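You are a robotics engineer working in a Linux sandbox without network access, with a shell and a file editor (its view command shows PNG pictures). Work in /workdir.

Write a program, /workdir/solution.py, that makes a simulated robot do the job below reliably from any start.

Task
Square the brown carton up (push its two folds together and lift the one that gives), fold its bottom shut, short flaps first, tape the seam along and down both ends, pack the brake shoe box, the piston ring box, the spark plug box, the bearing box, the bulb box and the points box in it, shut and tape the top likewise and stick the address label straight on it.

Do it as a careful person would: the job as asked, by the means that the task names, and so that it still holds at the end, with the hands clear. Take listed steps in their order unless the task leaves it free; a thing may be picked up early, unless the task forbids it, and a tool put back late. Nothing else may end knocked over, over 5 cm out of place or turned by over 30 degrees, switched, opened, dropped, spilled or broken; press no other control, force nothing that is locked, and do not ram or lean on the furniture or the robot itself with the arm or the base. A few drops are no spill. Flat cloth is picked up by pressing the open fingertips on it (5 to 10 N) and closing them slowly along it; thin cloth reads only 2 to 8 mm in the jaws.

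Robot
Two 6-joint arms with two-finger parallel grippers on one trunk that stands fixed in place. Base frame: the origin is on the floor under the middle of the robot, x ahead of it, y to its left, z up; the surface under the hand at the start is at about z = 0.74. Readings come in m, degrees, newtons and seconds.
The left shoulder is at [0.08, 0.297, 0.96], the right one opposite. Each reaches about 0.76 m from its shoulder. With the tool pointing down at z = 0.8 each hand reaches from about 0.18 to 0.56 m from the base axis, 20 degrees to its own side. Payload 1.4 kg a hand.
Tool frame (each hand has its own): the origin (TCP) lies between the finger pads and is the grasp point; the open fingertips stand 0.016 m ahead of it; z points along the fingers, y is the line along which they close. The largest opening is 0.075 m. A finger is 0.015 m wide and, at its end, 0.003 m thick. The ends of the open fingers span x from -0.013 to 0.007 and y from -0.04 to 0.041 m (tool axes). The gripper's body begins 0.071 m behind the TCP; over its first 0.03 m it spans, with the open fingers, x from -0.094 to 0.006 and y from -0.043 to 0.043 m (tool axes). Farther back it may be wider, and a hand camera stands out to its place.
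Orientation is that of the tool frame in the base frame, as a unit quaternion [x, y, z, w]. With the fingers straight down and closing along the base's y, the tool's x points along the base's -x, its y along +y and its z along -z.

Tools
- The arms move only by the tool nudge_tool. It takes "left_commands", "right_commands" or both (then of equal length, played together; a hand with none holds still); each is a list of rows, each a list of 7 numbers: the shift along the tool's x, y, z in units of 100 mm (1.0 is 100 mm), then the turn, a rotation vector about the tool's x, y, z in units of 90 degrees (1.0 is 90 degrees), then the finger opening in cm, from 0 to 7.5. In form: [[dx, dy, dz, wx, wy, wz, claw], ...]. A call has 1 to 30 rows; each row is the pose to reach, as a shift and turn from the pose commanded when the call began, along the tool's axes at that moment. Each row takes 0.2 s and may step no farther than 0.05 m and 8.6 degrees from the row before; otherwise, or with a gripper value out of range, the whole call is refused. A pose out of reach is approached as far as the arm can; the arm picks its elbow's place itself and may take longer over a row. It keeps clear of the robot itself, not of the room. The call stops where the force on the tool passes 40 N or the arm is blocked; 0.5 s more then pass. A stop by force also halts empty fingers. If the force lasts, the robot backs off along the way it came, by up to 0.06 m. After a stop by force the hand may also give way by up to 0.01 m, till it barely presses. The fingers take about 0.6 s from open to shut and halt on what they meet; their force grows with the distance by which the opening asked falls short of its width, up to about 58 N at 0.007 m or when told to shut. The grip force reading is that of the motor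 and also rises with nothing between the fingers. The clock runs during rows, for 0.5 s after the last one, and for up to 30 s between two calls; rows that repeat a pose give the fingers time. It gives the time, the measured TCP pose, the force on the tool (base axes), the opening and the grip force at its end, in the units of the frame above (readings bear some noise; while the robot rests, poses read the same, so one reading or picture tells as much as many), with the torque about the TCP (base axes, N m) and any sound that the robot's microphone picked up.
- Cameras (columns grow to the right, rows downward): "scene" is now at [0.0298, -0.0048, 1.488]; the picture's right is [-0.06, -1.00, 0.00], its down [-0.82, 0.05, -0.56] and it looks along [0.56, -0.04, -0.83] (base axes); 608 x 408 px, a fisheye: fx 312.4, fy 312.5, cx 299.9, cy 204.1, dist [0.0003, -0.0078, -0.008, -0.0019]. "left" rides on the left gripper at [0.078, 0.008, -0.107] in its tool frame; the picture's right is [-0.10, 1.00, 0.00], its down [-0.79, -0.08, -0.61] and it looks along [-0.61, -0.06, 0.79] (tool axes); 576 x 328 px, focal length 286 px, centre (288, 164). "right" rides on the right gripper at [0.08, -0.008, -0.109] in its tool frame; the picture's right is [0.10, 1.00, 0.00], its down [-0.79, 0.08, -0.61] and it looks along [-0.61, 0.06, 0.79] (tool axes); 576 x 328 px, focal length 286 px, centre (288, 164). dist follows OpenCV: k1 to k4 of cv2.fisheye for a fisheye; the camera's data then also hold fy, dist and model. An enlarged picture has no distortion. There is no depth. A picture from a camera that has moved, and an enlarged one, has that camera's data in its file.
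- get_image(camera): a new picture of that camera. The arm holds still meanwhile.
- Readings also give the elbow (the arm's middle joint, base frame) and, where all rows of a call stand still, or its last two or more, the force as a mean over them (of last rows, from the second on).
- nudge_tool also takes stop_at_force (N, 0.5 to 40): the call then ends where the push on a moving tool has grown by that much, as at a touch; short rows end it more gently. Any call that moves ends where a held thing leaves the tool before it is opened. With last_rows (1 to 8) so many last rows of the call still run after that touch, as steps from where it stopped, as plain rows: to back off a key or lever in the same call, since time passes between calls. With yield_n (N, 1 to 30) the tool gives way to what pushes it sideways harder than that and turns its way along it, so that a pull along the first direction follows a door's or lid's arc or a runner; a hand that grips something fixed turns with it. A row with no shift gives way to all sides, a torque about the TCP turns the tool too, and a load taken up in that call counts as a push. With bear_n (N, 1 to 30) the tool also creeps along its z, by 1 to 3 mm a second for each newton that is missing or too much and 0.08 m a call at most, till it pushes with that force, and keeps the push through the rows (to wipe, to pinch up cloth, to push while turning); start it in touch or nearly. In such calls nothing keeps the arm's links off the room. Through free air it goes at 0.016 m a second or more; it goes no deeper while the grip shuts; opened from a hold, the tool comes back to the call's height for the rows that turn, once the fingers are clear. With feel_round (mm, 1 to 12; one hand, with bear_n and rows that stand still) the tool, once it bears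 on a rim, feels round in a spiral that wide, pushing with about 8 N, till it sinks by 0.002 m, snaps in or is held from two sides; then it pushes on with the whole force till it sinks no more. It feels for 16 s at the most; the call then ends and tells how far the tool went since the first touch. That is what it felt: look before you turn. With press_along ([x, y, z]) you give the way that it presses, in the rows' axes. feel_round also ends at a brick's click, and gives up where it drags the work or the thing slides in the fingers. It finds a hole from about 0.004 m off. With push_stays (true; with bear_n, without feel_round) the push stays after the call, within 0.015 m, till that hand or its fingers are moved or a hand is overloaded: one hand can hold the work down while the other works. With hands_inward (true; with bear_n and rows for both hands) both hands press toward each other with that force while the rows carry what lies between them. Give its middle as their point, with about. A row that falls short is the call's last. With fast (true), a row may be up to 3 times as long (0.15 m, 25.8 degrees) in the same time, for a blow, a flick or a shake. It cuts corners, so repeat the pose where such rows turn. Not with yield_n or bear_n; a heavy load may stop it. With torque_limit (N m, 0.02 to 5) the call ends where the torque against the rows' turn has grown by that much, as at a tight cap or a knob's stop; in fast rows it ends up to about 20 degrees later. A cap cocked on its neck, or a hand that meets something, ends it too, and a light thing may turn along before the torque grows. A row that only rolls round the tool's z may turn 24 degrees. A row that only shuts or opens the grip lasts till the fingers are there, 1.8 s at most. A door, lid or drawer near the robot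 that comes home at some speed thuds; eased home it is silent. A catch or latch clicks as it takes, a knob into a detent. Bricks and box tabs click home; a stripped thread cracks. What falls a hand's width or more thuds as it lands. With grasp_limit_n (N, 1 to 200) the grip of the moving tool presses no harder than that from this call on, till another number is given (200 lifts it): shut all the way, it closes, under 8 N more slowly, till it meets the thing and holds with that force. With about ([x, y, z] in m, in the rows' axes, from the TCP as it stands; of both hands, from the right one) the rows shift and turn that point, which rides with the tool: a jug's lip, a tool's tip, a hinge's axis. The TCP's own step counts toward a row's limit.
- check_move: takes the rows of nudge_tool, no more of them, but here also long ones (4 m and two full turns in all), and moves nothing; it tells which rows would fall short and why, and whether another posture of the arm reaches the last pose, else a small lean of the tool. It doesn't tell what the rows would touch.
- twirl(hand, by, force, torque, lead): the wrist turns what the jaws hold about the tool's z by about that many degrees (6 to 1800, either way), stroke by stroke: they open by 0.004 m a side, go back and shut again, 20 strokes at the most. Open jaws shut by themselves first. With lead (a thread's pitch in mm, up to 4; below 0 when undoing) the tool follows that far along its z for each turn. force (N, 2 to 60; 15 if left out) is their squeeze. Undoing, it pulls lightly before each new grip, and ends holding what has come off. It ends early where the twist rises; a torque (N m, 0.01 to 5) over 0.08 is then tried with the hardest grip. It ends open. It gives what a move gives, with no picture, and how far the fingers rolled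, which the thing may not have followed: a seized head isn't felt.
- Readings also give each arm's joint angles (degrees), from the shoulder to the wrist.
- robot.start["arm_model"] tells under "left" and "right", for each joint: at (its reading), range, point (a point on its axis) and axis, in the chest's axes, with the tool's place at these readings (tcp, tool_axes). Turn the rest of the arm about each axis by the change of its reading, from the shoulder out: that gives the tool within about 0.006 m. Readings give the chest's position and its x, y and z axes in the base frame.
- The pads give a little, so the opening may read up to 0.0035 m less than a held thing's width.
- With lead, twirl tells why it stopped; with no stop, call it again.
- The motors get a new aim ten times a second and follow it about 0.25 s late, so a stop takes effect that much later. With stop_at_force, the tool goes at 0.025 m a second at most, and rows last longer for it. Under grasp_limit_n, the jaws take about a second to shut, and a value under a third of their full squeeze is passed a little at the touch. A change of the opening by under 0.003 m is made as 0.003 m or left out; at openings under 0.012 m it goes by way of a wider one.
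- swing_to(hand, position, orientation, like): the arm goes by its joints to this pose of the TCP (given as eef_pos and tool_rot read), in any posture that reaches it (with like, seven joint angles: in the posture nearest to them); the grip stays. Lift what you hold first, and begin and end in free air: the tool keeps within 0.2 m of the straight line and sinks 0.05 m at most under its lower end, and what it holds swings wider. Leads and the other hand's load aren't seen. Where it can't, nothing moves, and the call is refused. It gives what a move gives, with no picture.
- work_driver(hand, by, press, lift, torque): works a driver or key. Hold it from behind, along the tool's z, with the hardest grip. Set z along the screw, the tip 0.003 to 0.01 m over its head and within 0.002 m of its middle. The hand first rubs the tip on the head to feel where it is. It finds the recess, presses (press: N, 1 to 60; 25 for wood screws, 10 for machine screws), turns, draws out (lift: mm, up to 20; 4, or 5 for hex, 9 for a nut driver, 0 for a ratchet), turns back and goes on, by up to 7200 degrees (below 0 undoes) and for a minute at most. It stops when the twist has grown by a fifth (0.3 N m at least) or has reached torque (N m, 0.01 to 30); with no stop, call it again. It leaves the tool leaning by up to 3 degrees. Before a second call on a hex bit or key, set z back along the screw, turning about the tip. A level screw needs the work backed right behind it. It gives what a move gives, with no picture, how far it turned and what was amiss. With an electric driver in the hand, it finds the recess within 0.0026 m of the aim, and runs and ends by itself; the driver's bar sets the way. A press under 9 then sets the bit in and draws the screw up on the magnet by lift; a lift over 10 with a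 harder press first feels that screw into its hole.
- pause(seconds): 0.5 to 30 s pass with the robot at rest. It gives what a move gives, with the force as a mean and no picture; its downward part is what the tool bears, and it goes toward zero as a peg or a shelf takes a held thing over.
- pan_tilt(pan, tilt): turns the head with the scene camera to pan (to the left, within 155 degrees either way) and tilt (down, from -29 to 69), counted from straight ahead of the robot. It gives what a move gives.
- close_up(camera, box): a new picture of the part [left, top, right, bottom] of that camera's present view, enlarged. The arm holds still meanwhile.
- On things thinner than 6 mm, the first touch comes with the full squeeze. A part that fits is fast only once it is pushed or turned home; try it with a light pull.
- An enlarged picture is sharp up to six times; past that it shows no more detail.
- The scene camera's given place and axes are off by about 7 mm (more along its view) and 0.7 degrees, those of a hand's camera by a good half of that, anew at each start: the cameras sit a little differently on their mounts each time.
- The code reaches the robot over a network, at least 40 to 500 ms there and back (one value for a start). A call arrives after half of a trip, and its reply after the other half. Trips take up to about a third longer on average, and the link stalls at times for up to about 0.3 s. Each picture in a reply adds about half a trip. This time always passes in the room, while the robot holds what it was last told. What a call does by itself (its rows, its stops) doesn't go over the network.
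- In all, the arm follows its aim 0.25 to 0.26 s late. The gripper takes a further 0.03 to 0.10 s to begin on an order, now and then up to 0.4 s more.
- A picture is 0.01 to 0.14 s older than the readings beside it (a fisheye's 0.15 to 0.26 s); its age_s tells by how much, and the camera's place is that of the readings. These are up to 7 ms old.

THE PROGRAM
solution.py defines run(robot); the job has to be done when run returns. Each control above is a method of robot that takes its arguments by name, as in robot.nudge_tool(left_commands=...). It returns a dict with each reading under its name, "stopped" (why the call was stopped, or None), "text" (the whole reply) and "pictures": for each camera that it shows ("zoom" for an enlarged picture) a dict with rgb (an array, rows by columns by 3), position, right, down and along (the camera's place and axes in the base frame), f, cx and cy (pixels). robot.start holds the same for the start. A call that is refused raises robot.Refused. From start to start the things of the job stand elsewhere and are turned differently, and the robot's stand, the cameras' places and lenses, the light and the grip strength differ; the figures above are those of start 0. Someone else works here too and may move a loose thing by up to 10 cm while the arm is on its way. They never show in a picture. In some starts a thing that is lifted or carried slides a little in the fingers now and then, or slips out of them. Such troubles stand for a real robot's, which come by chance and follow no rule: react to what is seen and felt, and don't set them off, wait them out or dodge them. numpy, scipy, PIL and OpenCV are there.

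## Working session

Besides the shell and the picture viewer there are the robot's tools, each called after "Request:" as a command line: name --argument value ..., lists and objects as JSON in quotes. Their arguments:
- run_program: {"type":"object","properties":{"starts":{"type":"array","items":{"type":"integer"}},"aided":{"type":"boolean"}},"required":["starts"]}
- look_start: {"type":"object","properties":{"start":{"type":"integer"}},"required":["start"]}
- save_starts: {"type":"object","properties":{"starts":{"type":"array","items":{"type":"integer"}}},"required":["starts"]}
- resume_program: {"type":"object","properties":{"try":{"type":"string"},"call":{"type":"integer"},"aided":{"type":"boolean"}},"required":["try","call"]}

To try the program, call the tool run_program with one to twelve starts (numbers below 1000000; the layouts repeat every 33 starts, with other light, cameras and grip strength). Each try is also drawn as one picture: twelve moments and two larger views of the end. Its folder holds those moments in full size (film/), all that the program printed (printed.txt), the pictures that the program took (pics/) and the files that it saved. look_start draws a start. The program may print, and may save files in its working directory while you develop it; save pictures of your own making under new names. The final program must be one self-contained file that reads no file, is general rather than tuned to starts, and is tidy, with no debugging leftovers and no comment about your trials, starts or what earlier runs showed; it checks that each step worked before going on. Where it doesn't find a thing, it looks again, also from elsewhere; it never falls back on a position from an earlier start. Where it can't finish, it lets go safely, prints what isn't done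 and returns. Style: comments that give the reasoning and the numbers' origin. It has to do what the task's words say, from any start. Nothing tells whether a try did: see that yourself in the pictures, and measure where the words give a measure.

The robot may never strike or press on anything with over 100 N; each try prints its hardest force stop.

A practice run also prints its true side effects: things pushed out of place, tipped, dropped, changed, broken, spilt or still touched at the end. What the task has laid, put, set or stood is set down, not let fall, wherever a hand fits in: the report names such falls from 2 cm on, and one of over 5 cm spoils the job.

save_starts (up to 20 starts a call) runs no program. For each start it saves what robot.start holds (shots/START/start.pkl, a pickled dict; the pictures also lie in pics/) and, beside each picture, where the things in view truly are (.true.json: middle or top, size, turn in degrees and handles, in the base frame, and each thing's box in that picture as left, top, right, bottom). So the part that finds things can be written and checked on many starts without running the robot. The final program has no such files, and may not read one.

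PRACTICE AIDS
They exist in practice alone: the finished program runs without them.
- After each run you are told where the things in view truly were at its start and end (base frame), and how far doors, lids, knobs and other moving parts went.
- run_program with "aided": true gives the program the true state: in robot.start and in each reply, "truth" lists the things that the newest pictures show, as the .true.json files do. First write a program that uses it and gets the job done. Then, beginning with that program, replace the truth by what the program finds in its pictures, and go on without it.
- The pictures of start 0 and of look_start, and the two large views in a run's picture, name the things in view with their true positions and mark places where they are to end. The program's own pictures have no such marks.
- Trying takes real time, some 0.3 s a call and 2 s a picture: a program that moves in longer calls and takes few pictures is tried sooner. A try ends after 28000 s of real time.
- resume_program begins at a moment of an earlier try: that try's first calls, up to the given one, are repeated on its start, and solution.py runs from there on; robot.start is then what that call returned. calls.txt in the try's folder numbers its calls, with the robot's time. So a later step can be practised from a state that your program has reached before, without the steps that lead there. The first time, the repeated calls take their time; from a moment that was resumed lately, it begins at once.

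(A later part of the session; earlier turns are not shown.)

```bash
cd /workdir; cat src/a_base.py src/b_arm.py
```

```text
"""Set up a flat carton, tape its bottom, pack six boxes, tape its top and label it.

The head camera finds every thing by fitting a model of it to an enlarged picture. Every step is
looked at afterwards and done again if it did not take. The arms are soft, so a force is applied
by aiming past the contact by what the joints give under that force.
Units: metres, degrees, newtons. Positions are in the base frame unless a comment says otherwise.
"""
from dataclasses import dataclass, field, replace
from itertools import product

import cv2
import numpy as np
from scipy.optimize import least_squares
from scipy.spatial.distance import cdist
from scipy.spatial.transform import Rotation

# --------------------------------------------------------------------------------------- geometry

X, Y, Z = np.eye(3)
FLAT = np.array([1.0, 1.0, 0.0])  # multiplying by this drops the height
DOWN = np.diag([-1.0, 1.0, -1.0])  # tool pointing down, jaws closing along y, camera at the back
TABLE = 0.74


class Trouble(Exception):
    """A step went wrong in a way that calls for a new look and another attempt."""


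def vec(*parts):
    return np.array(parts, float)


def norm(v):
    return np.linalg.norm(v, axis=-1)


def unit(v):
    return v / np.linalg.norm(v, axis=-1, keepdims=True)


def lerp(a, b, t):
    return np.asarray(a, float) * (1 - t) + np.asarray(b, float) * t


def cos(deg):
    return np.cos(np.radians(deg))


def sin(deg):
    return np.sin(np.radians(deg))


def heading(deg):
    return vec(cos(deg), sin(deg), 0)


def bearing(v):
    return np.degrees(np.arctan2(v[1], v[0]))


def wrap(deg, period=360):
    return (deg + period / 2) % period - period / 2


def rot(axis, deg):
    """Rotation matrix about an axis; an array of angles gives a stack of them."""
    x, y, z = unit(axis)
    k = np.array([[0, -z, y], [z, 0, -x], [-y, x, 0]])
    a = np.radians(np.asarray(deg, float))[..., None, None]
    return np.eye(3) + np.sin(a) * k + (1 - np.cos(a)) * (k @ k)


def turn_between(a, b):
    """Rotation vector in degrees, in the axes of a, that turns a into b."""
    return Rotation.from_matrix(a.T @ b).as_rotvec(degrees=True)


def turned(rotvec):
    return Rotation.from_rotvec(rotvec, degrees=True).as_matrix()


def frame(z, y):
    """Axes with the given z, and y as near to the given one as it can be."""
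    z = unit(z)
    x = unit(np.cross(y, z))
    return np.column_stack([x, np.cross(z, x), z])


def tilted(towards, tilt, roll):
    """Tool axes: tilted from straight down towards a bearing, then rolled about the fingers."""
    return rot(Z, towards) @ rot(Y, -tilt) @ DOWN @ rot(Z, roll)


@dataclass
class Block:
    """A cuboid. Spheres, here and below, are arrays whose last axis is x, y, z, radius."""

    centre: np.ndarray
    axes: np.ndarray
    half: np.ndarray

    def gap(self, spheres):
        d = np.abs((spheres[..., :3] - self.centre) @ self.axes) - self.half
        return norm(np.maximum(d, 0)) + np.minimum(d.max(-1), 0) - spheres[..., 3]

    def corners(self):
        return self.centre + np.array(list(product((-1, 1), repeat=3))) * self.half @ self.axes.T

    def outline(self):
        """Corners, edge middles and face middles as spheres without a radius."""
        grid = np.array(list(product((-1, 0, 1), repeat=3)))
        return np.c_[self.centre + grid * self.half @ self.axes.T, np.zeros(len(grid))]


def placed(spheres, origin, axes):
    """Spheres given in a frame, in the frame around it."""
    return np.c_[origin + spheres[:, :3] @ axes.T, spheres[:, 3]]


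# ------------------------------------------------------------------------------------------- arms

# Joint ranges and link lengths are those of robot.start["arm_model"], less 2 degrees at each stop.
# The elbow (third joint) is straight at 13.8 degrees and is kept a little more bent than that.
JOINT_LOW = vec(-146, -86, 19, -86, 4, -116)
JOINT_HIGH = vec(171, 116, 173, 86, 176, 116)
UPPER_ARM, FOREARM, FOREARM_KINK, WRIST_LINK = 0.264, 0.25224, 13.761, 0.074
TIP_AHEAD = 0.016  # the fingertips stand this far ahead of the TCP
TIP_TO_WRIST = vec(-0.044, 0, -0.1823)  # in tool axes
STIFFNESS = vec(80, 80, 80, 10, 10, 10)  # N m per radian: how the joints give under a steady push
WIDE = 0.075  # largest opening
TOOL_DOWN = vec(0, 25, 105, 50, 90, 0)  # a posture in the middle of the work


def hand_spheres(opening):
    """The gripper in tool axes about the fingertips: wedge fingers, body, wrist, camera stalk."""
    spheres = []
    for z, back, thick in ((0, -0.006, 0.003), (-0.012, -0.015, 0.004), (-0.024, -0.025, 0.006),
                           (-0.036, -0.035, 0.01), (-0.049, -0.048, 0.014), (-0.061, -0.07, 0.019),
                           (-0.072, -0.094, 0.023)):
        spheres += [(x, side * (opening / 2 + thick), z, 0)
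                    for x in np.linspace(back, 0.006, 3) for side in (-1, 1)]
    for x, side in product((-0.094, -0.044, 0.006), (-1, 0, 1)):
        spheres += [(x, side * max(0.043, opening / 2 + 0.026), -0.082, 0),
                    (x, side * 0.043, -0.111, 0)]
    spheres += [(-0.044, 0, z, 0.03) for z in (-0.096, -0.126, -0.151)]
    spheres += [(0.086, 0, -0.138, 0.018), (0.05, 0, -0.14, 0.007), (0.02, 0, -0.14, 0.007)]
    return np.array(spheres)


@dataclass
class Goal:
    """Where the fingertips are wanted, the opening (None keeps it), and the force to exert."""

    tip: np.ndarray
    axes: np.ndarray
    jaws: float = None
    push: np.ndarray = field(default_factory=lambda: np.zeros(3))

    def moved(self, by, **changes):
        return replace(self, tip=self.tip + by, **changes)


@dataclass
class Load:
    """What a hand holds, in tool axes about the fingertips."""

    spheres: np.ndarray
    contact: np.ndarray = field(default_factory=lambda: np.zeros(3))  # where a push acts
    weight: float = 0.0
    centre: np.ndarray = field(default_factory=lambda: np.zeros(3))


class Arm:
    """Kinematics and state of one arm. Poses are those of the point between the fingertips."""

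    def __init__(self, name):
        self.name = name
        self.side = 1 if name == "left" else -1
        self.base = vec(0.06, 0.3 * self.side, 0.96)
        self.flange = np.array([[1, 0, 0], [0, 0, -self.side], [0, self.side, 0]], float)
        self.trim = np.zeros(3)  # added to every aim, against friction and sag
        self.offsets, self.shift = np.zeros(6), np.zeros(3)  # true minus read: joints, base
        self.load = None
        self.tip = self.axes = self.joints = self.opening = None  # readings
        self.aim = self.sent = None  # the goal last asked for, and the pose sent for it

    def calibrate(self, offsets, shift):
        """Take joint offsets into account. The readings are nearly right with the tool pointing
        down, so the base is shifted to make up for the offsets there, and then by shift more."""
        self.offsets, self.shift = offsets, np.zeros(3)
        self.shift = shift + self.chain(TOOL_DOWN, raw=True)[0] - self.chain(TOOL_DOWN)[0]

    def read(self, reply):
        axes = Rotation.from_quat(reply[self.name + "_tool_rot"]).as_matrix()
        tip = reply[self.name + "_eef_pos"] + axes[:, 2] * TIP_AHEAD
        self.joints = self.inverse(tip + self.shift, axes) + self.offsets
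        self.tip, self.axes = self.chain(self.joints)[:2]
        self.opening = reply[self.name + "_opening"]

    def resync(self):
        """After a stop the robot takes the measured pose for the commanded one."""
        jaws = self.aim.jaws if self.aim else self.opening
        self.aim = Goal(self.tip, self.axes, jaws)
        self.sent = Goal(*self.chain(self.joints, raw=True)[:2], jaws)
        self.trim = np.zeros(3)

    def chain(self, q, raw=False):
        """For joint readings (one set or a stack): tip, tool axes, joint points and joint axes.
        With raw, as the robot itself reckons them."""
        base = self.base if raw else self.base + self.shift
        q = np.moveaxis(q if raw else q + self.offsets, -1, 0)
        swivel = rot(Z, -self.side * q[0])
        up, across = swivel[..., 2], swivel[..., 1]
        upper, fore, link = (swivel @ rot(Y, a) for a in
                             (q[1], q[1] + q[2] - FOREARM_KINK, q[1] + q[2] + q[3]))
        shoulder = base + 0.02 * swivel[..., 0]
        elbow = shoulder + UPPER_ARM * upper[..., 2]
        cuff = elbow + FOREARM * fore[..., 2]
        wrist = cuff + WRIST_LINK * link[..., 2]
        axes = link @ rot(X, -self.side * q[4]) @ self.flange @ rot(Z, -self.side * q[5])
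        points = [base + 0 * wrist, shoulder, elbow, cuff, wrist, wrist]
        hinges = [-self.side * up, across, across, across, -self.side * link[..., 0],
                  -self.side * axes[..., 2]]
        return wrist - axes @ TIP_TO_WRIST, axes, np.stack(points, -2), np.stack(hinges, -2)

    def inverse(self, tip, axes):
        """Joint readings for a pose. Out of reach, the elbow comes out below its range."""
        reach = tip + axes @ TIP_TO_WRIST - self.base - self.shift
        swivel = bearing(reach)
        local = rot(Z, -swivel) @ axes
        pitch = np.degrees(np.arctan2(local[0, 2], local[2, 2]))
        out = norm(reach[:2]) - 0.02 - WRIST_LINK * sin(pitch)
        up = reach[2] - WRIST_LINK * cos(pitch)
        bend = (out**2 + up**2 - UPPER_ARM**2 - FOREARM**2) / (2 * UPPER_ARM * FOREARM)
        elbow = np.degrees(np.arccos(np.clip(bend, -1, 1)))
        lift = np.degrees(np.arctan2(out, up)
                          - np.arctan2(FOREARM * sin(elbow), UPPER_ARM + FOREARM * cos(elbow)))
        elbow += FOREARM_KINK - 170 * max(0, bend - 1)
        hinge = vec(cos(pitch), 0, -sin(pitch)) @ local
        return vec(-self.side * swivel, lift, elbow, wrap(pitch - lift - elbow),
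                   np.degrees(np.arccos(np.clip(-self.side * local[1, 2], -1, 1))),
                   self.side * bearing(hinge)) - self.offsets

    def slack(self, tip, axes):
        """Degrees left to the nearest joint stop in a pose; negative if it can't be reached."""
        q = self.inverse(tip, axes)
        return min((q - JOINT_LOW).min(), (JOINT_HIGH - q).min())

    def solve(self, tip, axes):
        """Joint angles within range. If need be the tool leans, so that the tip stays on target."""
        q = self.inverse(tip, axes)
        start = np.clip(q, JOINT_LOW, JOINT_HIGH)
        if np.array_equal(q, start):
            return q

        def miss(joints):
            there, held, _, _ = self.chain(joints)
            return np.r_[(there - tip) * 1e4, turn_between(axes, held)]  # 1 mm counts as 10 degrees

        return least_squares(miss, start, bounds=(JOINT_LOW - 1e-6, JOINT_HIGH + 1e-6), xtol=1e-4).x

    def command(self, goal):
        """The pose to send, so that the soft joints end up at the goal and exert its push."""
        q = self.solve(goal.tip + self.trim, goal.axes)
        tip, axes, points, hinges = self.chain(q)
        forces = [(tip, goal.push)]
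        if self.load:
            forces = [(tip + axes @ self.load.contact, goal.push),
                      (tip + axes @ self.load.centre, Z * self.load.weight)]
        torque = sum((hinges * np.cross(at - points, force)).sum(1) for at, force in forces)
        q = np.clip(q + np.degrees(torque / STIFFNESS), JOINT_LOW - 1, JOINT_HIGH + 1)
        return Goal(*self.chain(q, raw=True)[:2], goal.jaws)

    def spheres(self, q, opening=None):
        """The hand, its load and then, as the last 13, the links, for one or more postures."""
        tip, axes, points, hinges = self.chain(q)
        hand = hand_spheres(self.aim.jaws if opening is None else opening)
        if self.load:
            hand = np.vstack([hand, self.load.spheres])
        _, shoulder, elbow, cuff, wrist, _ = np.moveaxis(points, -2, 0)
        links = [wrist, wrist + hinges[..., 4, :] * self.side * 0.05, cuff]
        links += [lerp(a, b, t) for a, b in ((cuff, elbow), (elbow, shoulder))
                  for t in (0.2, 0.4, 0.6, 0.8, 1)]
        centres = np.concatenate([tip[..., None, :] + hand[:, :3] @ np.swapaxes(axes, -1, -2),
                                  np.stack(links, -2)], -2)
        radii = np.r_[hand[:, 3], 0.035, 0.035, [0.046] * 6, [0.05] * 5]
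        return np.concatenate([centres, centres[..., :1] * 0 + radii[:, None]], -1)

    def contact(self, pose=None):
        """The working point (the fingertips, or that of a held tool) in a pose or as read."""
        pose = pose or self
        return pose.tip + pose.axes @ self.load.contact if self.load else pose.tip

    def correct(self, along=np.eye(3), gain=0.7):
        """Trim away the present position error along those directions in which nothing touches."""
        error = self.contact(self.aim) - self.contact()
        for direction in along:
            self.trim = self.trim + gain * direction * np.clip(error @ direction, -0.012, 0.012)
        self.trim = np.clip(self.trim, -0.02, 0.02)
        return max(abs(error @ direction) for direction in along)


class Rig:
    """Both arms: straight moves in contact, and planned moves through free air."""

    def __init__(self, robot):
        self.robot = robot
        self.left, self.right = self.arms = Arm("left"), Arm("right")
        self.heard = []
        self.random = np.random.default_rng(0)
        self.read(robot.start)
        for arm in self.arms:
            arm.resync()

    def read(self, reply):
        if "left_eef_pos" in reply:
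            for arm in self.arms:
                arm.read(reply)
        for line in reply["text"].splitlines():
            if line.startswith("heard:"):
                self.heard += line[6:].replace(",", " ").split()
        return reply

    def pause(self, seconds):
        self.read(self.robot.pause(seconds=seconds))

    def send(self, poses, **options):
        """Play lists of poses {arm: [Goal]} together, split into the rows and calls allowed."""
        rows = {arm: [arm.sent] for arm in poses}
        for k in range(len(next(iter(poses.values())))):
            legs = {arm: (rows[arm][-1], poses[arm][k]) for arm in poses}
            count = max(steps(*leg, 0.035, 7.5) for leg in legs.values())
            for arm, leg in legs.items():
                rows[arm] += [blend(*leg, (i + 1) / count) for i in range(count)]
        for first in range(1, len(next(iter(rows.values()))), 30):
            commands = {arm.name + "_commands": [row(arm.sent, p) for p in path[first:first + 30]]
                        for arm, path in rows.items()}
            reply = self.read(self.robot.nudge_tool(**commands, **options))
            for arm, path in rows.items():
                arm.sent = path[first:first + 30][-1]
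            if reply["stopped"] or "out of reach" in reply["text"]:
                for arm in rows:
                    arm.resync()
                raise Trouble(reply["stopped"] or "a pose was out of reach")

    def move(self, paths, step=0.02, turn=6, hold=0, **options):
        """Straight lines through {arm: goal or list of goals}; step and turn are per 0.2 s row."""
        paths = {arm: path if isinstance(path, list) else [path] for arm, path in paths.items()}
        poses = {arm: [] for arm in paths}
        for goals in zip(*paths.values()):
            goals = [replace(goal, jaws=arm.aim.jaws) if goal.jaws is None else goal
                     for arm, goal in zip(paths, goals)]
            count = max(steps(arm.aim, goal, step, turn) for arm, goal in zip(paths, goals))
            for arm, goal in zip(paths, goals):
                poses[arm] += [arm.command(blend(arm.aim, goal, (i + 1) / count))
                               for i in range(count)]
                arm.aim = goal
        self.send({arm: path + path[-1:] * hold for arm, path in poses.items()}, **options)

    def settle(self, *arms, within=0.0015):
        """Trim the arms onto their aims; they have to be in free air."""
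        for _ in range(3):
            if max(arm.correct() for arm in arms) < within:
                break
            self.move({arm: arm.aim for arm in arms}, hold=1)

    def grip(self, arm, opening, force=200):
        self.move({arm: replace(arm.aim, jaws=opening)}, hold=4, grasp_limit_n=force)

    def clearance(self, arm, q, things, opening=None):
        """Least distance of the arm to the table, the things, the other arm and its own stand."""
        body = arm.spheres(q, opening)
        hand = body[..., :-13, :]
        gaps = [body[..., 2] - body[..., 3] - TABLE] + [thing.gap(body) for thing in things]
        gaps.append(norm(hand[..., :2]) - hand[..., 3] - 0.09)  # the head's mast
        gaps.append(norm(hand[..., :2] - arm.base[:2]) - hand[..., 3] - 0.075)  # own shoulder
        other = self.right if arm is self.left else self.left
        rival = other.spheres(other.joints)[::2]
        apart = cdist(body[..., :3].reshape(-1, 3), rival[:, :3]) - rival[:, 3]
        gaps.append(apart.min(1).reshape(body.shape[:-1]) - body[..., 3] - 0.012)
        return np.concatenate(gaps, -1).min(-1)

    def route(self, arm, start, end, things, opening):
        """Postures from start to end that keep 2 cm off everything, or less near the two ends."""
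        ends = np.array([start, end])
        tips, gaps = arm.chain(ends)[0], self.clearance(arm, ends, things, opening)

        def free(a, b):
            q = np.linspace(a, b, int(abs(b - a).max() / 2.5) + 2)
            needed = (gaps - 0.003 + 0.2 * cdist(arm.chain(q)[0], tips)).min(1)
            return (self.clearance(arm, q, things, opening) >= np.minimum(needed, 0.02)).all()

        if free(start, end):
            return [start, end]
        # Grow a random tree from either end, each node kept as the path that leads to it.
        trees = [[[start]], [[end]]]
        for k in range(2000):
            own, other = trees[k % 2], trees[1 - k % 2]
            path = own[self.random.integers(len(own))]
            q = np.clip(path[-1] + self.random.normal(0, 1, 6) * vec(9, 9, 9, 12, 12, 15),
                        JOINT_LOW, JOINT_HIGH)
            if not free(path[-1], q):
                continue
            own.append(path + [q])
            nearest = min(other, key=lambda p: norm(p[-1] - q))
            if free(q, nearest[-1]):
                path = (own[-1] + nearest[::-1])[::-1 if k % 2 else 1]
                short, i = [start], 0
                while i < len(path) - 1:
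                    i = next(j for j in range(len(path) - 1, i, -1)
                             if j == i + 1 or free(path[i], path[j]))
                    short.append(path[i])
                return short
        raise Trouble(f"no free way for the {arm.name} arm")

    def travel(self, arm, goal, things):
        """Go to a goal through free air, no part of the hand faster than 0.14 m/s."""
        goal = replace(goal, jaws=arm.aim.jaws) if goal.jaws is None else goal
        start, end = arm.solve(arm.aim.tip, arm.aim.axes), arm.solve(goal.tip, goal.axes)
        route = self.route(arm, start, end, things, max(goal.jaws, arm.aim.jaws))
        poses = []
        for a, b in zip(route, route[1:]):
            swept = norm(np.diff(arm.spheres(np.linspace(a, b, 5))[..., :3], axis=0)).sum(0).max()
            count = int(max(swept / 0.028, abs(b - a).max() / 7)) + 1
            poses += [Goal(*arm.chain(q)[:2], goal.jaws) for q in np.linspace(a, b, count + 1)[1:]]
        arm.trim = np.zeros(3)
        arm.aim = goal
        self.send({arm: [arm.command(pose) for pose in poses + poses[-1:]]})


def steps(a, b, step, turn):
    """How many rows it takes from one goal to the next; a force builds up by 3 N a row."""
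    return int(max(norm(b.tip - a.tip) / step, norm(turn_between(a.axes, b.axes)) / turn,
                   norm(b.push - a.push) / 3) - 1e-6) + 1


def blend(a, b, t):
    return Goal(lerp(a.tip, b.tip, t), a.axes @ turned(turn_between(a.axes, b.axes) * t), b.jaws,
                lerp(a.push, b.push, t))


def row(origin, pose):
    """A pose as a row of nudge_tool: the TCP's shift in 0.1 m, the turn in 90 degrees, cm."""
    shift = pose.tip - origin.tip - (pose.axes[:, 2] - origin.axes[:, 2]) * TIP_AHEAD
    return [*(shift @ origin.axes * 10).tolist(),
            *(turn_between(origin.axes, pose.axes) / 90).tolist(),
            float(np.clip(pose.jaws, 0, WIDE) * 100)]
```

```bash
cd /workdir; cat src/c_view.py; cat src/x_exp1.py; cat dev/t20.py
```

```text
# --------------------------------------------------------------------------------------- pictures

# Colours are told apart by log(R/G) and log(G/B), which shade and exposure leave alone. These are
# the ranges (low, high) of the two, measured with the carton's colour balanced to CARD_COLOUR.
CARD_COLOUR = vec(0.2, 0.36)
COLOURS = {
    "card": ((0.12, 0.28), (0.28, 0.46)),
    "wood": ((0.09, 0.27), (0.1, 0.28)),
    "grey": ((-0.12, 0.1), (-0.11, 0.11)),
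    "blue": ((-3, -0.03), (-3, -0.14)),
    "green": ((-3, -0.14), (0.04, 3)),
    "red": ((0.36, 4), (-0.3, 0.25)),
    "orange": ((0.28, 1.2), (0.27, 4)),
    "yellow": ((-0.1, 0.28), (0.48, 4)),
}


class View:
    """An enlarged picture (a pinhole view), with the camera's mounting error taken out."""

    def __init__(self, picture, mount, cast, shrink=2):
        rgb = cv2.resize(picture["rgb"], None, fx=1 / shrink, fy=1 / shrink,
                         interpolation=cv2.INTER_AREA)
        logs = np.log(cv2.GaussianBlur(rgb.astype(np.float32), (0, 0), 0.7) + 4)
        self.chroma = logs[..., :2] - logs[..., 1:] - cast
        self.light = logs.mean(-1)
        self.shape = self.light.shape
        self.focal = picture["f"] / shrink
        self.middle = vec(picture["cx"], picture["cy"]) / shrink - 0.5
        self.picture = picture
        self.remount(mount)

    def remount(self, mount):
        """mount: the camera's shift (3 numbers) and turn (3 more) from where it is said to be."""
        given = np.column_stack([self.picture[axis] for axis in ("right", "down", "along")])
        self.position = self.picture["position"] + mount[:3]
        self.axes = turned(mount[3:]) @ given

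    def project(self, points):
        d = (points - self.position) @ self.axes
        return self.middle + self.focal * d[..., :2] / np.maximum(d[..., 2:], 0.05)

    def locate(self, pixels, height):
        """The points at that height which these pixels show."""
        flat = (pixels - self.middle) / self.focal
        rays = flat @ self.axes[:, :2].T + self.axes[:, 2]
        return self.position + rays * (height - self.position[2]) / rays[..., 2:]

    def scale(self, points):
        """Pixels per metre at these points."""
        return self.focal / np.maximum((points - self.position) @ self.axes[:, 2], 0.05)

    def mask(self, *colours):
        found = np.zeros(self.shape, bool)
        for colour in colours:
            low, high = np.transpose(COLOURS[colour])
            found |= ((self.chroma > low) & (self.chroma < high)).all(-1)
        return found

    def draw(self, parts):
        """The silhouette of a body made of convex parts, each given by its corner points."""
        canvas = np.zeros(self.shape, np.uint8)
        for part in parts:
            hull = cv2.convexHull(np.rint(self.project(part) * 16).astype(np.int32))
            cv2.fillConvexPoly(canvas, hull, 1, shift=4)
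        return canvas

    def cover(self, spheres, margin):
        """The pixels that these spheres, grown by a margin, may hide."""
        canvas = np.zeros(self.shape, np.uint8)
        radii = (spheres[:, 3] + margin) * self.scale(spheres[:, :3])
        for pixel, radius in zip(self.project(spheres[:, :3]), radii):
            cv2.circle(canvas, np.rint(pixel).astype(int).tolist(), int(radius), 1, -1)
        return canvas > 0

    def blobs(self, mask, height, least):
        """The patches of a mask that exceed an area, largest first, as points at that height."""
        count, labels = cv2.connectedComponents(mask.astype(np.uint8))
        patches = [np.argwhere(labels == k)[:, ::-1]
                   for k in np.flatnonzero(np.bincount(labels.ravel()) > 8) if k]
        patches = [self.locate(patch, height) for patch in sorted(patches, key=len, reverse=True)]
        return [patch for patch in patches if len(patch) > least * self.scale(patch.mean(0))**2]

    def fit(self, weights, parts, start, scales, prior=0.0, finest=0.04):
        """Parameters for which the silhouette of parts(parameters) gathers the most weight.

        A pattern search that tries each parameter alone and in pairs, so as not to stall on a
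        ridge. With prior, straying from the start costs that share of the area per scale squared.
        """
        weights = weights.astype(np.float32)
        start, scales = np.asarray(start, float), np.asarray(scales, float)
        cost = np.asarray(prior) * self.draw(parts(start)).sum()

        def score(p):
            canvas = self.draw(parts(p))
            gathered = cv2.mean(weights, canvas)[0] * cv2.countNonZero(canvas)
            return gathered - (cost * ((p - start) / scales)**2).sum()

        single = np.eye(len(start))
        pairs = [a + sign * b for i, a in enumerate(single[:3]) for b in single[i + 1:]
                 for sign in (-1, 1)]
        best, value, size = start, score(start), 1.0
        while size > finest:
            before = value
            for direction, sign in product([*single, *pairs], (-1, 1)):
                while (tried := score(trial := best + sign * size * direction * scales)) > value:
                    best, value = trial, tried
            size *= 1 if value > before + 0.002 * abs(before) else 0.5
        return best, value


import pickle
np.set_printoptions(precision=4,suppress=True,linewidth=200)
def run(robot):
    rig=Rig(robot); L,R=rig.arms; LOG=[]; truth={}
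    head=rig.read(robot.pan_tilt(pan=0,tilt=55)); cam=rig.read(robot.get_image(camera='scene'))['pictures']['scene']
    def zoom(P,size,tag,arm=None):
        d=P-cam['position']; v=vec(d@cam['right'],d@cam['down']); th=np.arctan2(norm(v),d@cam['along']); u=vec(cam['cx'],cam['cy'])+cam['f']*th*unit(v); r=size/2*cam['f']/norm(d)
        rep=rig.read(robot.close_up(camera='scene',box=[int(max(0,u[0]-r)),int(max(0,u[1]-r)),int(min(608,u[0]+r)),int(min(408,u[1]+r))]))
        for t in rep['truth']: truth[t['name']]=t
        pic=dict(rep['pictures']['zoom']); pic['rgb']=cv2.imencode('.png',pic['rgb'])[1]
        LOG.append(dict(tag=tag,pic=pic,truth=rep['truth'],arms={a.name:(a.tip,a.axes,a.joints,a.opening) for a in rig.arms},arm=arm))
    rest={L:Goal(vec(.2,.55,.97),tilted(40,18,0),0),R:Goal(vec(.29,-.315,1.),tilted(-30,20,0),0)}
    for a in rig.arms: rig.travel(a,rest[a],[])
    zoom(vec(.45,0,.74),.8,'mid'); zoom(vec(.5,.3,.74),.7,'left'); zoom(vec(.52,-.38,.77),.6,'right')
    t=truth['brown carton']; R0=rot(Z,t['yaw']+90); c=vec(*t['centre'])-R0[:,1]*.075
    zoom(c,.5,'flat')
    for n in list(truth):
        if n.endswith(' box'): zoom(vec(*truth[n]['centre']),.16,n)
    for a in rig.arms:
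        s=a.side
        for (u,v),z,ax in (((-.03,.08),.78,tilted(-s*90,50,-s*90)),((.07,.08),.78,tilted(-s*90,50,-s*130)),((.07,-.08),.78,tilted(-s*70,55,-s*70)),((-.06,-.08),.78,tilted(-s*90,50,-s*90)),((0,0),.78,tilted(-s*90,45,-s*130)),((0,0),.9,tilted(-s*90,45,-s*130)),((.07,0),.9,tilted(-s*80,50,-s*110)),((0,.1),.78,tilted(-s*90,20,-s*90)),((-.04,.06),.78,DOWN),((0,.05),.85,tilted(-s*90,50,-s*40))):
            P=c+R0@vec(u,v*s,0); P=lerp(P,cam['position'],(z-P[2])/(cam['position'][2]-P[2]))
            rig.travel(a,Goal(P,ax,0),[]); rig.settle(a); zoom(a.tip,.13,'tip',a.name)
        rig.travel(a,rest[a],[])
    pickle.dump(LOG,open('log.pkl','wb'))
exec(open('t18.py').read().split("if __name__")[0])
G=vec(-.0047,.007,.0013,-.0363,.0072,.0085)
def findtip(v,tip,axes):
    dark=np.clip((.17-v.chroma[...,1])/.08,-1,1); p=np.zeros(2); F=finger(G)@axes.T
    for r in (.035,.022,.022):
        w=dark*v.cover(np.r_[tip+v.axes[:,:2]@p,0][None],r)
        p,s=v.fit(w,lambda p:[tip+F+v.axes[:,:2]@p],p,[.004,.004],finest=.05)
    return v.project(tip+v.axes[:,:2]@p),s/w.clip(0).sum()
for run in sys.argv[1:]:
    LOG=load(run); T={t['name']:t for e in LOG[:10] for t in e['truth']}; m0=np.zeros(6)
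    e=[e for e in LOG if e['tag']=='flat'][0]; v=View(e['pic'],m0,0); t=T['brown carton']; R0=rot(Z,t['yaw']+90); c=vec(*t['centre'])-R0[:,1]*.075; c[2]=.745
    cast=np.median(v.chroma[v.draw([Block(c,R0,vec(.1,.15,0)).corners()])>0],0)-CARD_COLOUR
    O=[]; arms={h:Arm(h) for h in('left','right')}
    for i,e in enumerate([e for e in LOG if e['tag']=='tip']):
        if i%10 in(8,7): continue
        tip,axes,q,o=e['arms'][e['arm']]; v=View(e['pic'],m0,cast,1); u,s=findtip(v,tip,axes)
        if s>.93: O.append((arms[e['arm']],q,v,u))
    for use in (slice(None),):
        def f(x):
            for a,p in zip(arms.values(),x[6:].reshape(2,8)): a.calibrate(np.r_[p[:5]*vec(.4,.4,.4,3,1),0],p[5:]*.002)
            m=x[:6]*vec(.005,.005,.007,.45,.45,.45); r=[]
            for a,q,v,u in O[use]: v.remount(m); P=a.chain(q)[0]; r+=list((v.project(P)-u)/v.scale(P)/.001)
            return np.r_[r,x]
        s=least_squares(f,np.zeros(22)); f(s.x); m=s.x[:6]*vec(.005,.005,.007,.45,.45,.45); Cov=np.linalg.inv(s.jac.T@s.jac)
        print(run,len(O),'rms %.2f'%s.fun[:-22].std(),'mount',m[:3]*1e3,m[3:]*10,[(a.offsets,a.shift*1e3) for a in arms.values()],'sd q3',np.sqrt(Cov[9,9])*3,'sd cam z',np.sqrt(Cov[2,2])*7)
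    for e in LOG:
        if e['tag'] in COL:
            t=T[e['tag']]; v=View(e['pic'],m,cast); h=vec(*t['size'])/2; c=vec(*t['centre']); t0=time.time()
            p,s=v.fit(1.-2*v.mask('wood')-v.mask('card'),lambda p:[Block(vec(p[0],p[1],c[2]),rot(Z,p[2]),h).corners()],[c[0]+.004,c[1]-.003,t['yaw']+7],[.006,.006,8]); print(e['tag'][:6],(p[:2]-c[:2])*1e3,round(p[2]-t['yaw'],1),end='; ')
    print()
```

```bash
cd /workdir/dev; cat lib0.py lib1.py geo.py
```

```text
import numpy as np, cv2, pickle
from scipy.spatial.transform import Rotation as Rot
np.set_printoptions(precision=4,suppress=True,linewidth=160)
LO=np.array([-148,-88,2,-88,2,-118.]);HI=np.array([173,118,175,88,178,118.])
X,Y,Z=np.eye(3)
def V(*a): return np.array(a,float)
def unit(v): v=np.asarray(v,float); return v/np.linalg.norm(v)
def rv(v): return Rot.from_rotvec(v).as_matrix()
def rot(axis,deg): return rv(unit(axis)*np.radians(deg))
def logR(R): return Rot.from_matrix(R).as_rotvec()
def frame(z,y=None,x=None):
    z=unit(z)
    if y is not None:
        x=unit(np.cross(y,z))
    else:
        x=unit(np.asarray(x,float)-z*np.dot(x,z))
    return np.column_stack([x,np.cross(z,x),z])
DOWN=np.diag([-1.,1,-1])
def model(hand):
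    s=1 if hand=='left' else -1
    P=np.array([[.06,.3*s,0],[.08,.3*s,0],[.08,.3*s,.264],[.02,.3*s,.509],[.02,.3*s,.583],[.02,.3*s,.583]])+[0,0,.96]
    A=np.array([[0,0,-s],[0,1,0],[0,1,0],[0,1,0],[-s,0,0],[0,1,0.]])
    tcp=np.array([.064,.1337*s,.583+.96]); R=np.array([[1,0,0],[0,0,-s],[0,s,0.]])
    return P,A,tcp,R
def rod(a,t):
    K=np.array([[0,-a[2],a[1]],[a[2],0,-a[0]],[-a[1],a[0],0]]); return np.eye(3)+np.sin(t)*K+(1-np.cos(t))*K@K
def fk(hand,q,links=False):
    P,A,t,R=model(hand); q=np.radians(q)
    for j in range(5,-1,-1):
        r=rod(A[j],q[j]); t=P[j]+r@(t-P[j]); R=r@R
        P[j+1:]=P[j]+(P[j+1:]-P[j])@r.T
    return (t,R,P) if links else (t,R)
def ik(hand,p,R):
    s=1 if hand=='left' else -1
    W=np.asarray(p)+R@np.array([-.044,0,-.1663])
    d=W-np.array([.06,.3*s,.96]); a=np.arctan2(d[1],d[0]); q0=-s*a
    Rz=rod(Z,-a); d=Rz@d; Rl=Rz@R; z=Rl[:,2]
    q4=np.arccos(np.clip(-s*z[1],-1,1))
    pit=np.arctan2(z[0],z[2])
    e=np.array([np.sin(pit),np.cos(pit)])
    w=np.array([d[0]-.02,d[2]])-.074*e
    L1=.264;L2=np.hypot(.06,.245);off=np.arctan2(.06,.245)
    c=(w@w-L1*L1-L2*L2)/(2*L1*L2)
    if abs(c)>1: return None
    el=np.arccos(c)
    q1=np.arctan2(w[0],w[1])-np.arctan2(L2*np.sin(el),L1+L2*np.cos(el))
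    q2=el+off; q3=pit-q1-q2; q3=(q3+np.pi)%(2*np.pi)-np.pi
    R0=rod(Y,pit)@rod(-s*X,q4)@np.array([[1,0,0],[0,0,-s],[0,s,0.]])
    D=R0.T@Rl; q5=-s*np.arctan2(D[1,0],D[0,0])
    return np.degrees([q0,q1,q2,q3,q4,q5])
def margin(hand,p,R):
    q=ik(hand,p,R)
    if q is None: return -99
    return min(np.min(np.minimum(q-LO,HI-q)),q[2]-14)
class Arm:
    pass
class Bot:
    def __init__(s,robot):
        s.r=robot; s.a={h:Arm() for h in ('left','right')}; s.L=s.a['left']; s.Rt=s.a['right']
        s.truth={}
        s.read(robot.start)
        for h,a in s.a.items(): a.cp=a.p.copy(); a.cR=a.R.copy(); a.cg=a.open*100 if a.grip<3 else 0; a.name=h
        if robot.start['t']>0:
            for h,(p,R,g) in LAST.items(): a=s.a[h]; a.cp=V(*p); a.cR=np.array(R); a.cg=a.cg if g is None else g
    def read(s,r):
        s.last=r
        for t in r.get('truth') or []: s.truth[t['name']]=t
        if 'left_eef_pos' not in r: return
        s.t=r['t']
        for h,a in s.a.items():
            a.p=V(*r[h+'_eef_pos']); a.R=Rot.from_quat(r[h+'_tool_rot']).as_matrix(); a.f=V(*r[h+'_wrist_force']); a.tq=V(*r[h+'_ft_torque'])
            a.open=r[h+'_opening']; a.grip=r[h+'_grip_force']; a.q=np.delete(r[h+'_joint angles'],2)
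    def notes(s,r):
        keys=('t:','left_','right_','chest','head pan','stops so far')
        return [l for l in r['text'].split('\n') if not l.startswith(keys) and 'joints allow' not in l]
    def send(s,paths,**kw):
        n=len(next(iter(paths.values())))
        for k in range(0,n,30):
            args={}
            for h,P in paths.items():
                a=s.a[h]
                args[h+'_commands']=[[float(v) for v in (*(a.cR.T@(p-a.cp)*10),*(logR(a.cR.T@R)/(np.pi/2)),np.clip(g,0,7.5))] for p,R,g in P[k:k+30]]
            r=s.r.nudge_tool(**args,**kw); s.read(r)
            for h,P in paths.items():
                a=s.a[h]; a.cp,a.cR,a.cg=P[k:k+30][-1]
                if not r['stopped']:
                    with open('log.pkl','ab') as f: pickle.dump((h,s.t,a.cp,a.cR,a.p,a.R,a.q,a.f,a.tq,a.cg),f)
            nt=s.notes(r)
            if nt: print('  NOTE',s.t,nt)
            if r['stopped'] or 'out of reach' in r['text'] or 'bear_n' in kw or 'yield_n' in kw:
                for h in paths: a=s.a[h]; a.cp=a.p.copy(); a.cR=a.R.copy()
                if r['stopped']: return r
        return r
    def go(s,left=None,right=None,v=.03,w=7.,hold=0,**kw):
        """each: list of waypoints (p,R,g), None entries keep"""
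        W={h:(x if isinstance(x,list) else [x]) for h,x in (('left',left),('right',right)) if x is not None}
        cur={h:(s.a[h].cp,s.a[h].cR,s.a[h].cg) for h in W}; paths={h:[] for h in W}
        for i in range(len(next(iter(W.values())))):
            nxt={h:tuple(c if x is None else (np.asarray(x,float) if j<2 else x) for j,(c,x) in enumerate(zip(cur[h],(tuple(W[h][i])+(None,None))[:3]))) for h in W}
            n=max(max(int(np.ceil(max(np.linalg.norm(nxt[h][0]-cur[h][0])/v,np.degrees(np.linalg.norm(logR(cur[h][1].T@nxt[h][1])))/w)-1e-6)) for h in W),1)
            for h in W:
                d=logR(cur[h][1].T@nxt[h][1])
                for k in range(1,n+1): paths[h].append((cur[h][0]+(nxt[h][0]-cur[h][0])*k/n,cur[h][1]@rv(d*k/n),nxt[h][2]))
            cur=nxt
        for h in W:
            paths[h]+=[paths[h][-1]]*hold
            m=min(margin(h,p,R) for p,R,g in paths[h])
            if m<1: print('  MARGIN',h,m,paths[h][-1][0])
        return s.send(paths,**kw)
    def joint(s,h,p,R,g=None):
        a=s.a[h]; q0=ikf(h,a.cp,a.cR)[0]; q1=np.clip(ikf(h,p,R)[0],LO+V(2,2,16,2,2,2),HI-2); g=a.cg if g is None else g
        return s.go(**{h:[fk(h,q0+(q1-q0)*k/8)+(g,) for k in range(1,9)]},v=.04,w=8)
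    def pic(s,cam):
        r=s.r.get_image(camera=cam); s.read(r); return r['pictures'][cam]
    def zoom(s,cam,box):
        r=s.r.close_up(camera=cam,box=[int(b) for b in box]); s.read(r); return r['pictures']['zoom']
    def st(s,tag='',hs='lr'):
        for h,a in s.a.items():
            if h[0] in hs: print(f'{tag} t={s.t} {h[0]} p={a.p} err={np.round((a.p-a.cp)*1e3,1)} rerr={np.round(np.degrees(logR(a.R@a.cR.T)),1)} F={a.f} T={a.tq} op={a.open} gr={a.grip}')
CAMP={'left':V(.078,.008,-.107),'right':V(.08,-.008,-.109)}
CAMR={'left':frame([-.61,-.06,.79],x=[-.1,1,0]),'right':frame([-.61,.06,.79],x=[.1,1,0])}
def lookpose(h,eye,target,best=True):
    """tool pose that puts the camera at eye looking at target (upper half of the picture), best joint margin"""
    out=[]
    d=unit(np.asarray(target)-eye)
    for ro in range(0,360,10):
        Rc=frame(d,x=np.cross(d,V(.01,.02,1)))@rot(Z,ro)@rot(X,-12)
        R=Rc@CAMR[h].T; p=eye-R@CAMP[h]
        out.append((min(margin(h,p,R),25)-0.02*abs(np.degrees(np.linalg.norm(logR(R@DOWN.T)))),p,R))
    m,p,R=max(out,key=lambda o:o[0]); return p,R
def project(P,cam):
    d=np.asarray(P,float)-cam['position']; x=d@cam['right'];y=d@cam['down'];z=d@cam['along']
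    if cam.get('model')=='fisheye':
        r=np.hypot(x,y); t=np.arctan2(r,z); k=cam['dist']; td=t*(1+k[0]*t**2+k[1]*t**4+k[2]*t**6+k[3]*t**8)
        return np.stack([cam['cx']+cam['f']*td*x/r,cam['cy']+cam['fy']*td*y/r],-1)
    return np.stack([cam['cx']+cam['f']*x/z,cam['cy']+cam['f']*y/z],-1)
def ray(uv,cam):
    uv=np.asarray(uv,float); x=(uv[...,0]-cam['cx'])/cam['f']; y=(uv[...,1]-cam['cy'])/cam.get('fy',cam['f'])
    if cam.get('model')=='fisheye':
        td=np.hypot(x,y); t=td.copy(); k=cam['dist']
        for _ in range(6): t=td/(1+k[0]*t**2+k[1]*t**4+k[2]*t**6+k[3]*t**8)
        sc=np.tan(t)/np.maximum(td,1e-9); x=x*sc;y=y*sc
    return x[...,None]*cam['right']+y[...,None]*cam['down']+cam['along']
def onz(uv,cam,z):
    d=ray(uv,cam); return cam['position']+d*((z-cam['position'][2])/d[...,2])[...,None]
def zoom_at(B,cam,P,size):
    c=B.pic(cam) if cam!='scene' or not hasattr(B,'scam') else B.scam
    if cam=='scene': B.scam=c
    u=project(P,c); r=size/2*c['f']/np.linalg.norm(np.asarray(P)-c['position'])
    H,W=c['rgb'].shape[:2]
    return B.zoom(cam,[max(0,u[0]-r),max(0,u[1]-r),min(W,u[0]+r),min(H,u[1]+r)])

def tr(B,tag='',full=False):
    T={t['name']:t for t in B.last.get('truth') or []}
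    o=[]
    for n,t in T.items():
        if n=='brown carton': o.append(f"C{t['centre']} y{t['yaw']} t{t['tilt']}")
        elif n.startswith('brown carton') and 'now' in t: o.append(''.join(w[0] for w in n.split()[2:])+('=%g'%t['now']))
    print(tag,B.t,' '.join(o))
def tip(p,R): return p-R[:,2]*.016
def cf(B):
    T=B.truth['brown carton']; c=V(*T['centre']); R0=rot(Z,T['yaw']+90); c[2]=.74
    return c,R0,R0[:,0],R0[:,1]
def cs(a): return np.cos(np.radians(a)),np.sin(np.radians(a))
def hull(h,p,R,o=0.):
    S=[]
    for z,xb,t in ((.016,-.006,.003),(.004,-.015,.004),(-.008,-.025,.006),(-.02,-.035,.01),(-.033,-.048,.014),(-.045,-.07,.019),(-.056,-.094,.023)):
        for x in np.linspace(xb,.006,3):
            for sg in (1,-1): S+=[(x,sg*(o/2+t),z,0),(x,sg*o/2,z,0)]
    for x in (-.094,-.044,.006):
        for y in (-.043,0,.043): S+=[(x,y,-.066,0),(x,y,-.095,0)]
    S+=[(-.044,0,z,.03) for z in (-.11,-.135)]+[(.086,0,-.122,.018),(.05,0,-.124,.007),(.02,0,-.124,.007)]
    S=np.array(S); S[:,:3]=p+S[:,:3]@R.T
    q=ik(h,p,R)
    if q is not None:
        _,_,P=fk(h,q,True); W=P[4]; e=unit(W-P[3]); n=unit(np.cross(Z,P[1]-P[0])); b=np.cross(n,e)
        A=[(*W,.035),(*(W-b*.05),.035),(*P[3],.047)]
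        A+=[(*(P[3]+(P[2]-P[3])*t),.042) for t in (.25,.5,.75,1)]
        S=np.vstack([S,A])
    return S
def boxdist(S,box):
    c,R,hs=box; d=np.abs((S[:,:3]-c)@R)-hs
    return np.linalg.norm(np.maximum(d,0),axis=1)+np.minimum(d.max(1),0)-S[:,3]
def panels(C,R0,top,short=(0,0),long=(0,0),low=.74):
    """standing carton: C centre (xy), top = z of long flap hinges; short=(left,right), long=(near,far) fold angles"""
    C=V(C[0],C[1],0); o={}
    for nm,d,half,off,a,dz in (('left',Y,.074,.111,short[0],-.004),('right',-Y,.074,.111,short[1],-.004),('near',-X,.11,.076,long[0],0),('far',X,.11,.076,long[1],0)):
        d=R0@d; e=np.cross(Z,d); u=Z*cs(a)[0]-d*cs(a)[1]
        o[nm+' wall']=(C+d*off+Z*(top+low)/2,np.column_stack([d,e,Z]),V(.002,half,(top-low)/2+dz))
        o[nm]=(C+d*off+Z*(top+dz)+u*.0375,np.column_stack([np.cross(e,u),e,u]),V(.002,half,.0375))
    return o
def clear(h,p,R,obs,o=0.,skip=0):
    S=hull(h,p,R,o)[skip:]; return min((round(float(boxdist(S,b).min())*1e3),n) for n,b in obs.items())
def cf2(B):
    l=V(*B.truth['brown carton left wall']['centre']); r=V(*B.truth['brown carton right wall']['centre'])
    ay=unit((l-r)*[1,1,0]); ax=np.cross(ay,Z); C=(l+r)/2; top=C[2]+.051; C[2]=0
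    return C,np.column_stack([ax,ay,Z]),ax,ay,top
def ortho(cam,z,c,half,res=.001):
    n=int(half/res); a=np.arange(n,-n,-1)*res
    P=np.stack([*np.meshgrid(c[0]+a,c[1]+a,indexing='ij'),np.full((2*n,2*n),z)],-1)
    uv=project(P,cam).astype('f4')
    return cv2.remap(cam['rgb'],uv[...,0],uv[...,1],cv2.INTER_LINEAR),P
def hsv(im):
    h=cv2.cvtColor(cv2.GaussianBlur(im,(0,0),1),cv2.COLOR_RGB2HSV).astype(float); return (h[...,0]*2+60)%360-60,h[...,1]/255,h[...,2]/255
def blobs(m,amin):
    n,L,st,_=cv2.connectedComponentsWithStats(m.astype('u1')); return [L==i for i in np.argsort(-st[:,4]) if i>0 and st[i,4]>=amin]
def find_gun(cam,c):
    im,P=ortho(cam,.775,c,.25); h,s,v=hsv(im); out={}
    for b in blobs((abs(h)<14)&(s>.5)&(v>.25),900):
        p=P[b][:,:2]; m=p.mean(0); w,e=np.linalg.eigh(np.cov((p-m).T)); L=np.sqrt(12*w)
        if L[1]>.09 and L[0]<.05: out['handle']=(m,e[:,1],L)
        elif L[1]<.08 and L[0]>.04:
            p=onz(project(V(*m,.775),cam),cam,.796); out['hub']=(p[:2],L)
    print(out)
    m,u,_=out['handle']; hub=out['hub'][0]; u=u*np.sign(u@(hub-m))
    return V(*m,.769),np.degrees(np.arctan2(u[1],u[0])),V(*hub,.769)
def gunR(Hd,lam):
    c,s=cs(lam); u=-c*Z-s*Hd; v=-(c*Hd-s*Z); return np.column_stack([u,v,np.cross(u,v)])
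def gripR(tau,flip):
    c,s=cs(tau); return frame([s,0,-c],y=[0,-1 if flip else 1,0])
def hdir(a): return V(*cs(a),0)
ROLLER=V(.1415,-.05,0); GRIP=V(-.05,-.016,0)
def gun_tool(P,H,lam,tau=0,grip=GRIP):
    G=gunR(hdir(H),lam); return P+G@(grip-ROLLER),G@gripR(tau,1)
def roller_of(a,tau=15,grip=GRIP):
    G=a.R@gripR(tau,1).T; return a.p+G@(ROLLER-grip),G
def gt(B,tag):
    if QUIET: return
    P,G=roller_of(B.Rt); a=B.Rt; qc=ik('right',a.cp,a.cR)
    print(tag,B.t,'roller',np.round(P,3),'lam %.1f'%np.degrees(np.arcsin(G[2,1])),'lean %.1f'%np.degrees(np.arcsin(G[2,2])),'dq',np.round(a.q-qc,1),'F',a.f,'T',a.tq,a.open,[(t['centre'],t['handles']) for t in B.last.get('truth') or [] if 'gun' in t['name']])
KJ=V(80,80,80,10,10,10)
def axes_of(h,q):
    P,A,t,R=model(h); q=np.radians(q); A=A.astype(float)
    for j in range(5,-1,-1):
        r=rod(A[j],q[j]); P[j+1:]=P[j]+(P[j+1:]-P[j])@r.T; A[j+1:]=A[j+1:]@r.T
    return P,A
def torques(h,q,loads):
    P,A=axes_of(h,q); return sum(np.einsum('ij,ij->i',A,np.cross(at-P,F)) for at,F in loads)
def give(h,q,loads): return np.degrees(torques(h,q,loads)/KJ)
COM=V(.04,0,0)
def gun_cmd(P,H,lam,push=V(0,0,0),tau=15,grip=GRIP):
    p,R=gun_tool(P,H,lam,tau,grip); q=ik('right',p,R); G=gunR(hdir(H),lam)
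    return fk('right',q+give('right',q,[(P+G@(COM-ROLLER),Z*4.3),(P,push)]))+(0,)
def pushed(h,p,R,F,at=None):
    q=ikf(h,p,R)[0]; return fk(h,q+give(h,q,[(p+R[:,2]*.016 if at is None else at,F)]))
QUIET=1
import math
def ikf(hand,p,R):
    """fast ik, also returns joint points"""
    s=1 if hand=='left' else -1
    W=p+R@WR; dx=W[0]-.06; dy=W[1]-.3*s; a=math.atan2(dy,dx); ca,sa=math.cos(a),math.sin(a)
    Rl=np.array([[ca,sa,0],[-sa,ca,0],[0,0,1]])@R
    q4=math.acos(max(-1,min(1,-s*Rl[1,2]))); pit=math.atan2(Rl[0,2],Rl[2,2]); e0,e1=math.sin(pit),math.cos(pit)
    w0=math.hypot(dx,dy)-.02-.074*e0; w1=W[2]-.96-.074*e1
    c=(w0*w0+w1*w1-.264**2-.25224**2)/(2*.264*.25224); over=max(0,c-1); el=math.acos(max(-1,min(1,c)))
    q1=math.atan2(w0,w1)-math.atan2(.25224*math.sin(el),.264+.25224*math.cos(el)); q2=el+.24017-over*3
    q3=(pit-q1-q2+math.pi)%(2*math.pi)-math.pi
    xl=np.array([e1,0,-e0]); q5=-s*math.atan2(-xl@Rl[:,1],xl@Rl[:,0])
    q=np.degrees([-s*a,q1,q2,q3,q4,q5]); r=V(ca,sa,0); S=V(.06,.3*s,.96)+r*.02
    E=S+.264*(r*math.sin(q1)+Z*math.cos(q1)); e=r*e0+Z*e1
    return q,(S,E,W-.074*e,W,np.cross(V(-sa,ca,0),e))
WR=V(-.044,0,-.1663)
def _hand(o):
    S=[]
    for z,xb,t in ((.016,-.006,.003),(.004,-.015,.004),(-.008,-.025,.006),(-.02,-.035,.01),(-.033,-.048,.014),(-.045,-.07,.019),(-.056,-.094,.023)):
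        for x in np.linspace(xb,.006,3):
            for sg in (1,-1): S+=[(x,sg*(o/2+t),z,0)]
    for x in (-.094,-.044,.006):
        for y in (-1,0,1): S+=[(x,y*max(.043,o/2+.026),-.066,0),(x,y*.043,-.095,0)]
    S+=[(-.044,0,-.08,.03)]+[(-.044,0,z,.03) for z in (-.11,-.135)]+[(.086,0,-.122,.018),(.05,0,-.124,.007),(.02,0,-.124,.007)]
    return np.array(S)
_H={}
def body(h,p,R,o=0.):
    if o not in _H: _H[o]=_hand(o)
    S=_H[o].copy(); S[:,:3]=p+S[:,:3]@R.T
    q,(Sh,E,F,W,b)=ikf(h,p,R)
    A=[(*W,.035),(*(W-b*.05),.035),(*F,.047)]+[(*(F+(E-F)*t),.045) for t in (.2,.4,.6,.8,1)]+[(*(E+(Sh-E)*t),.05) for t in (.2,.4,.6,.8,1)]
    return np.vstack([S,A]),min(np.min(np.minimum(q-LO,HI-q)),q[2]-14)
from scipy.spatial.distance import cdist
def gap(A,B): return (cdist(A[:,:3],B[:,:3])-A[:,3:]-B[:,3]).min()
GUN=np.array([(u,-.016,0,.017) for u in np.linspace(-.14,-.04,6)]+[(.037+.03*cs(a)[0],.009+.03*cs(a)[1],0,.03) for a in range(0,360,45)]+[(.1415,-.05,w,.012) for w in (-.016,0,.016)]+[(.11,-.025,w,.018) for w in (-.012,.012)])
def gunbody(P,G):
    S=GUN.copy(); S[:,:3]=P+(S[:,:3]-ROLLER)@G.T; return S
def obsgap(S,obs): return min(boxdist(S,b).min() for b in obs.values())
def ypr(a,b,c):
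    """azimuth the tool points to, tilt from down, roll"""
    return rot(Z,a)@rot(Y,-b)@DOWN@rot(Z,c)
def search(f,lo,hi,n=600,iters=6,seed=0,x0=None):
    rng=np.random.default_rng(seed); lo=np.array(lo,float);hi=np.array(hi,float)
    P=rng.uniform(lo,hi,(n,len(lo)))
    if x0 is not None: P[0]=x0
    F=np.array([f(x) for x in P])
    for it in range(iters):
        k=np.argsort(-F)[:12]; P=P[k];F=F[k]
        N=np.clip(P[rng.integers(0,6 if it>2 else 12,n//4)]+rng.normal(0,1,(n//4,len(lo)))*(hi-lo)*.1*.65**it,lo,hi)
        P=np.vstack([P,N]);F=np.r_[F,[f(x) for x in N]]
    k=np.argsort(-F)[:3]; return P[k],F[k]
def slab(C,R0,top,d,half,off,a,dz=0):
    """flap as a thick slab lying inward of its outer face"""
    d=R0@d; e=np.cross(Z,d); u=Z*cs(a)[0]-d*cs(a)[1]; n=np.cross(e,u)
    return C+d*off+Z*(top+dz)+u*.0375-n*.028,np.column_stack([n,e,u]),V(.03,half,.0375)
def flap_pt(C,R0,top,d,off,a,r,along=0):
    e=R0@np.cross(Z,d); d=R0@d; u=Z*cs(a)[0]-d*cs(a)[1]; n=Z*cs(a)[1]+d*cs(a)[0]
    return C+d*off+e*along+Z*top+u*r+n*.004
def block(C,R0,top): return (C+Z*(top+.74)/2,R0,V(.077,.112,(top-.74)/2))
def jaw_R(d,gam,psi,kap,sg):
    e=np.cross(Z,d); w=-d*cs(gam)[1]+Z*cs(gam)[0]; z=-d*cs(gam)[0]-Z*cs(gam)[1]
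    T=rot(z,kap); w=T@w
    return frame(rot(w,psi)@z,y=w*sg),w
```

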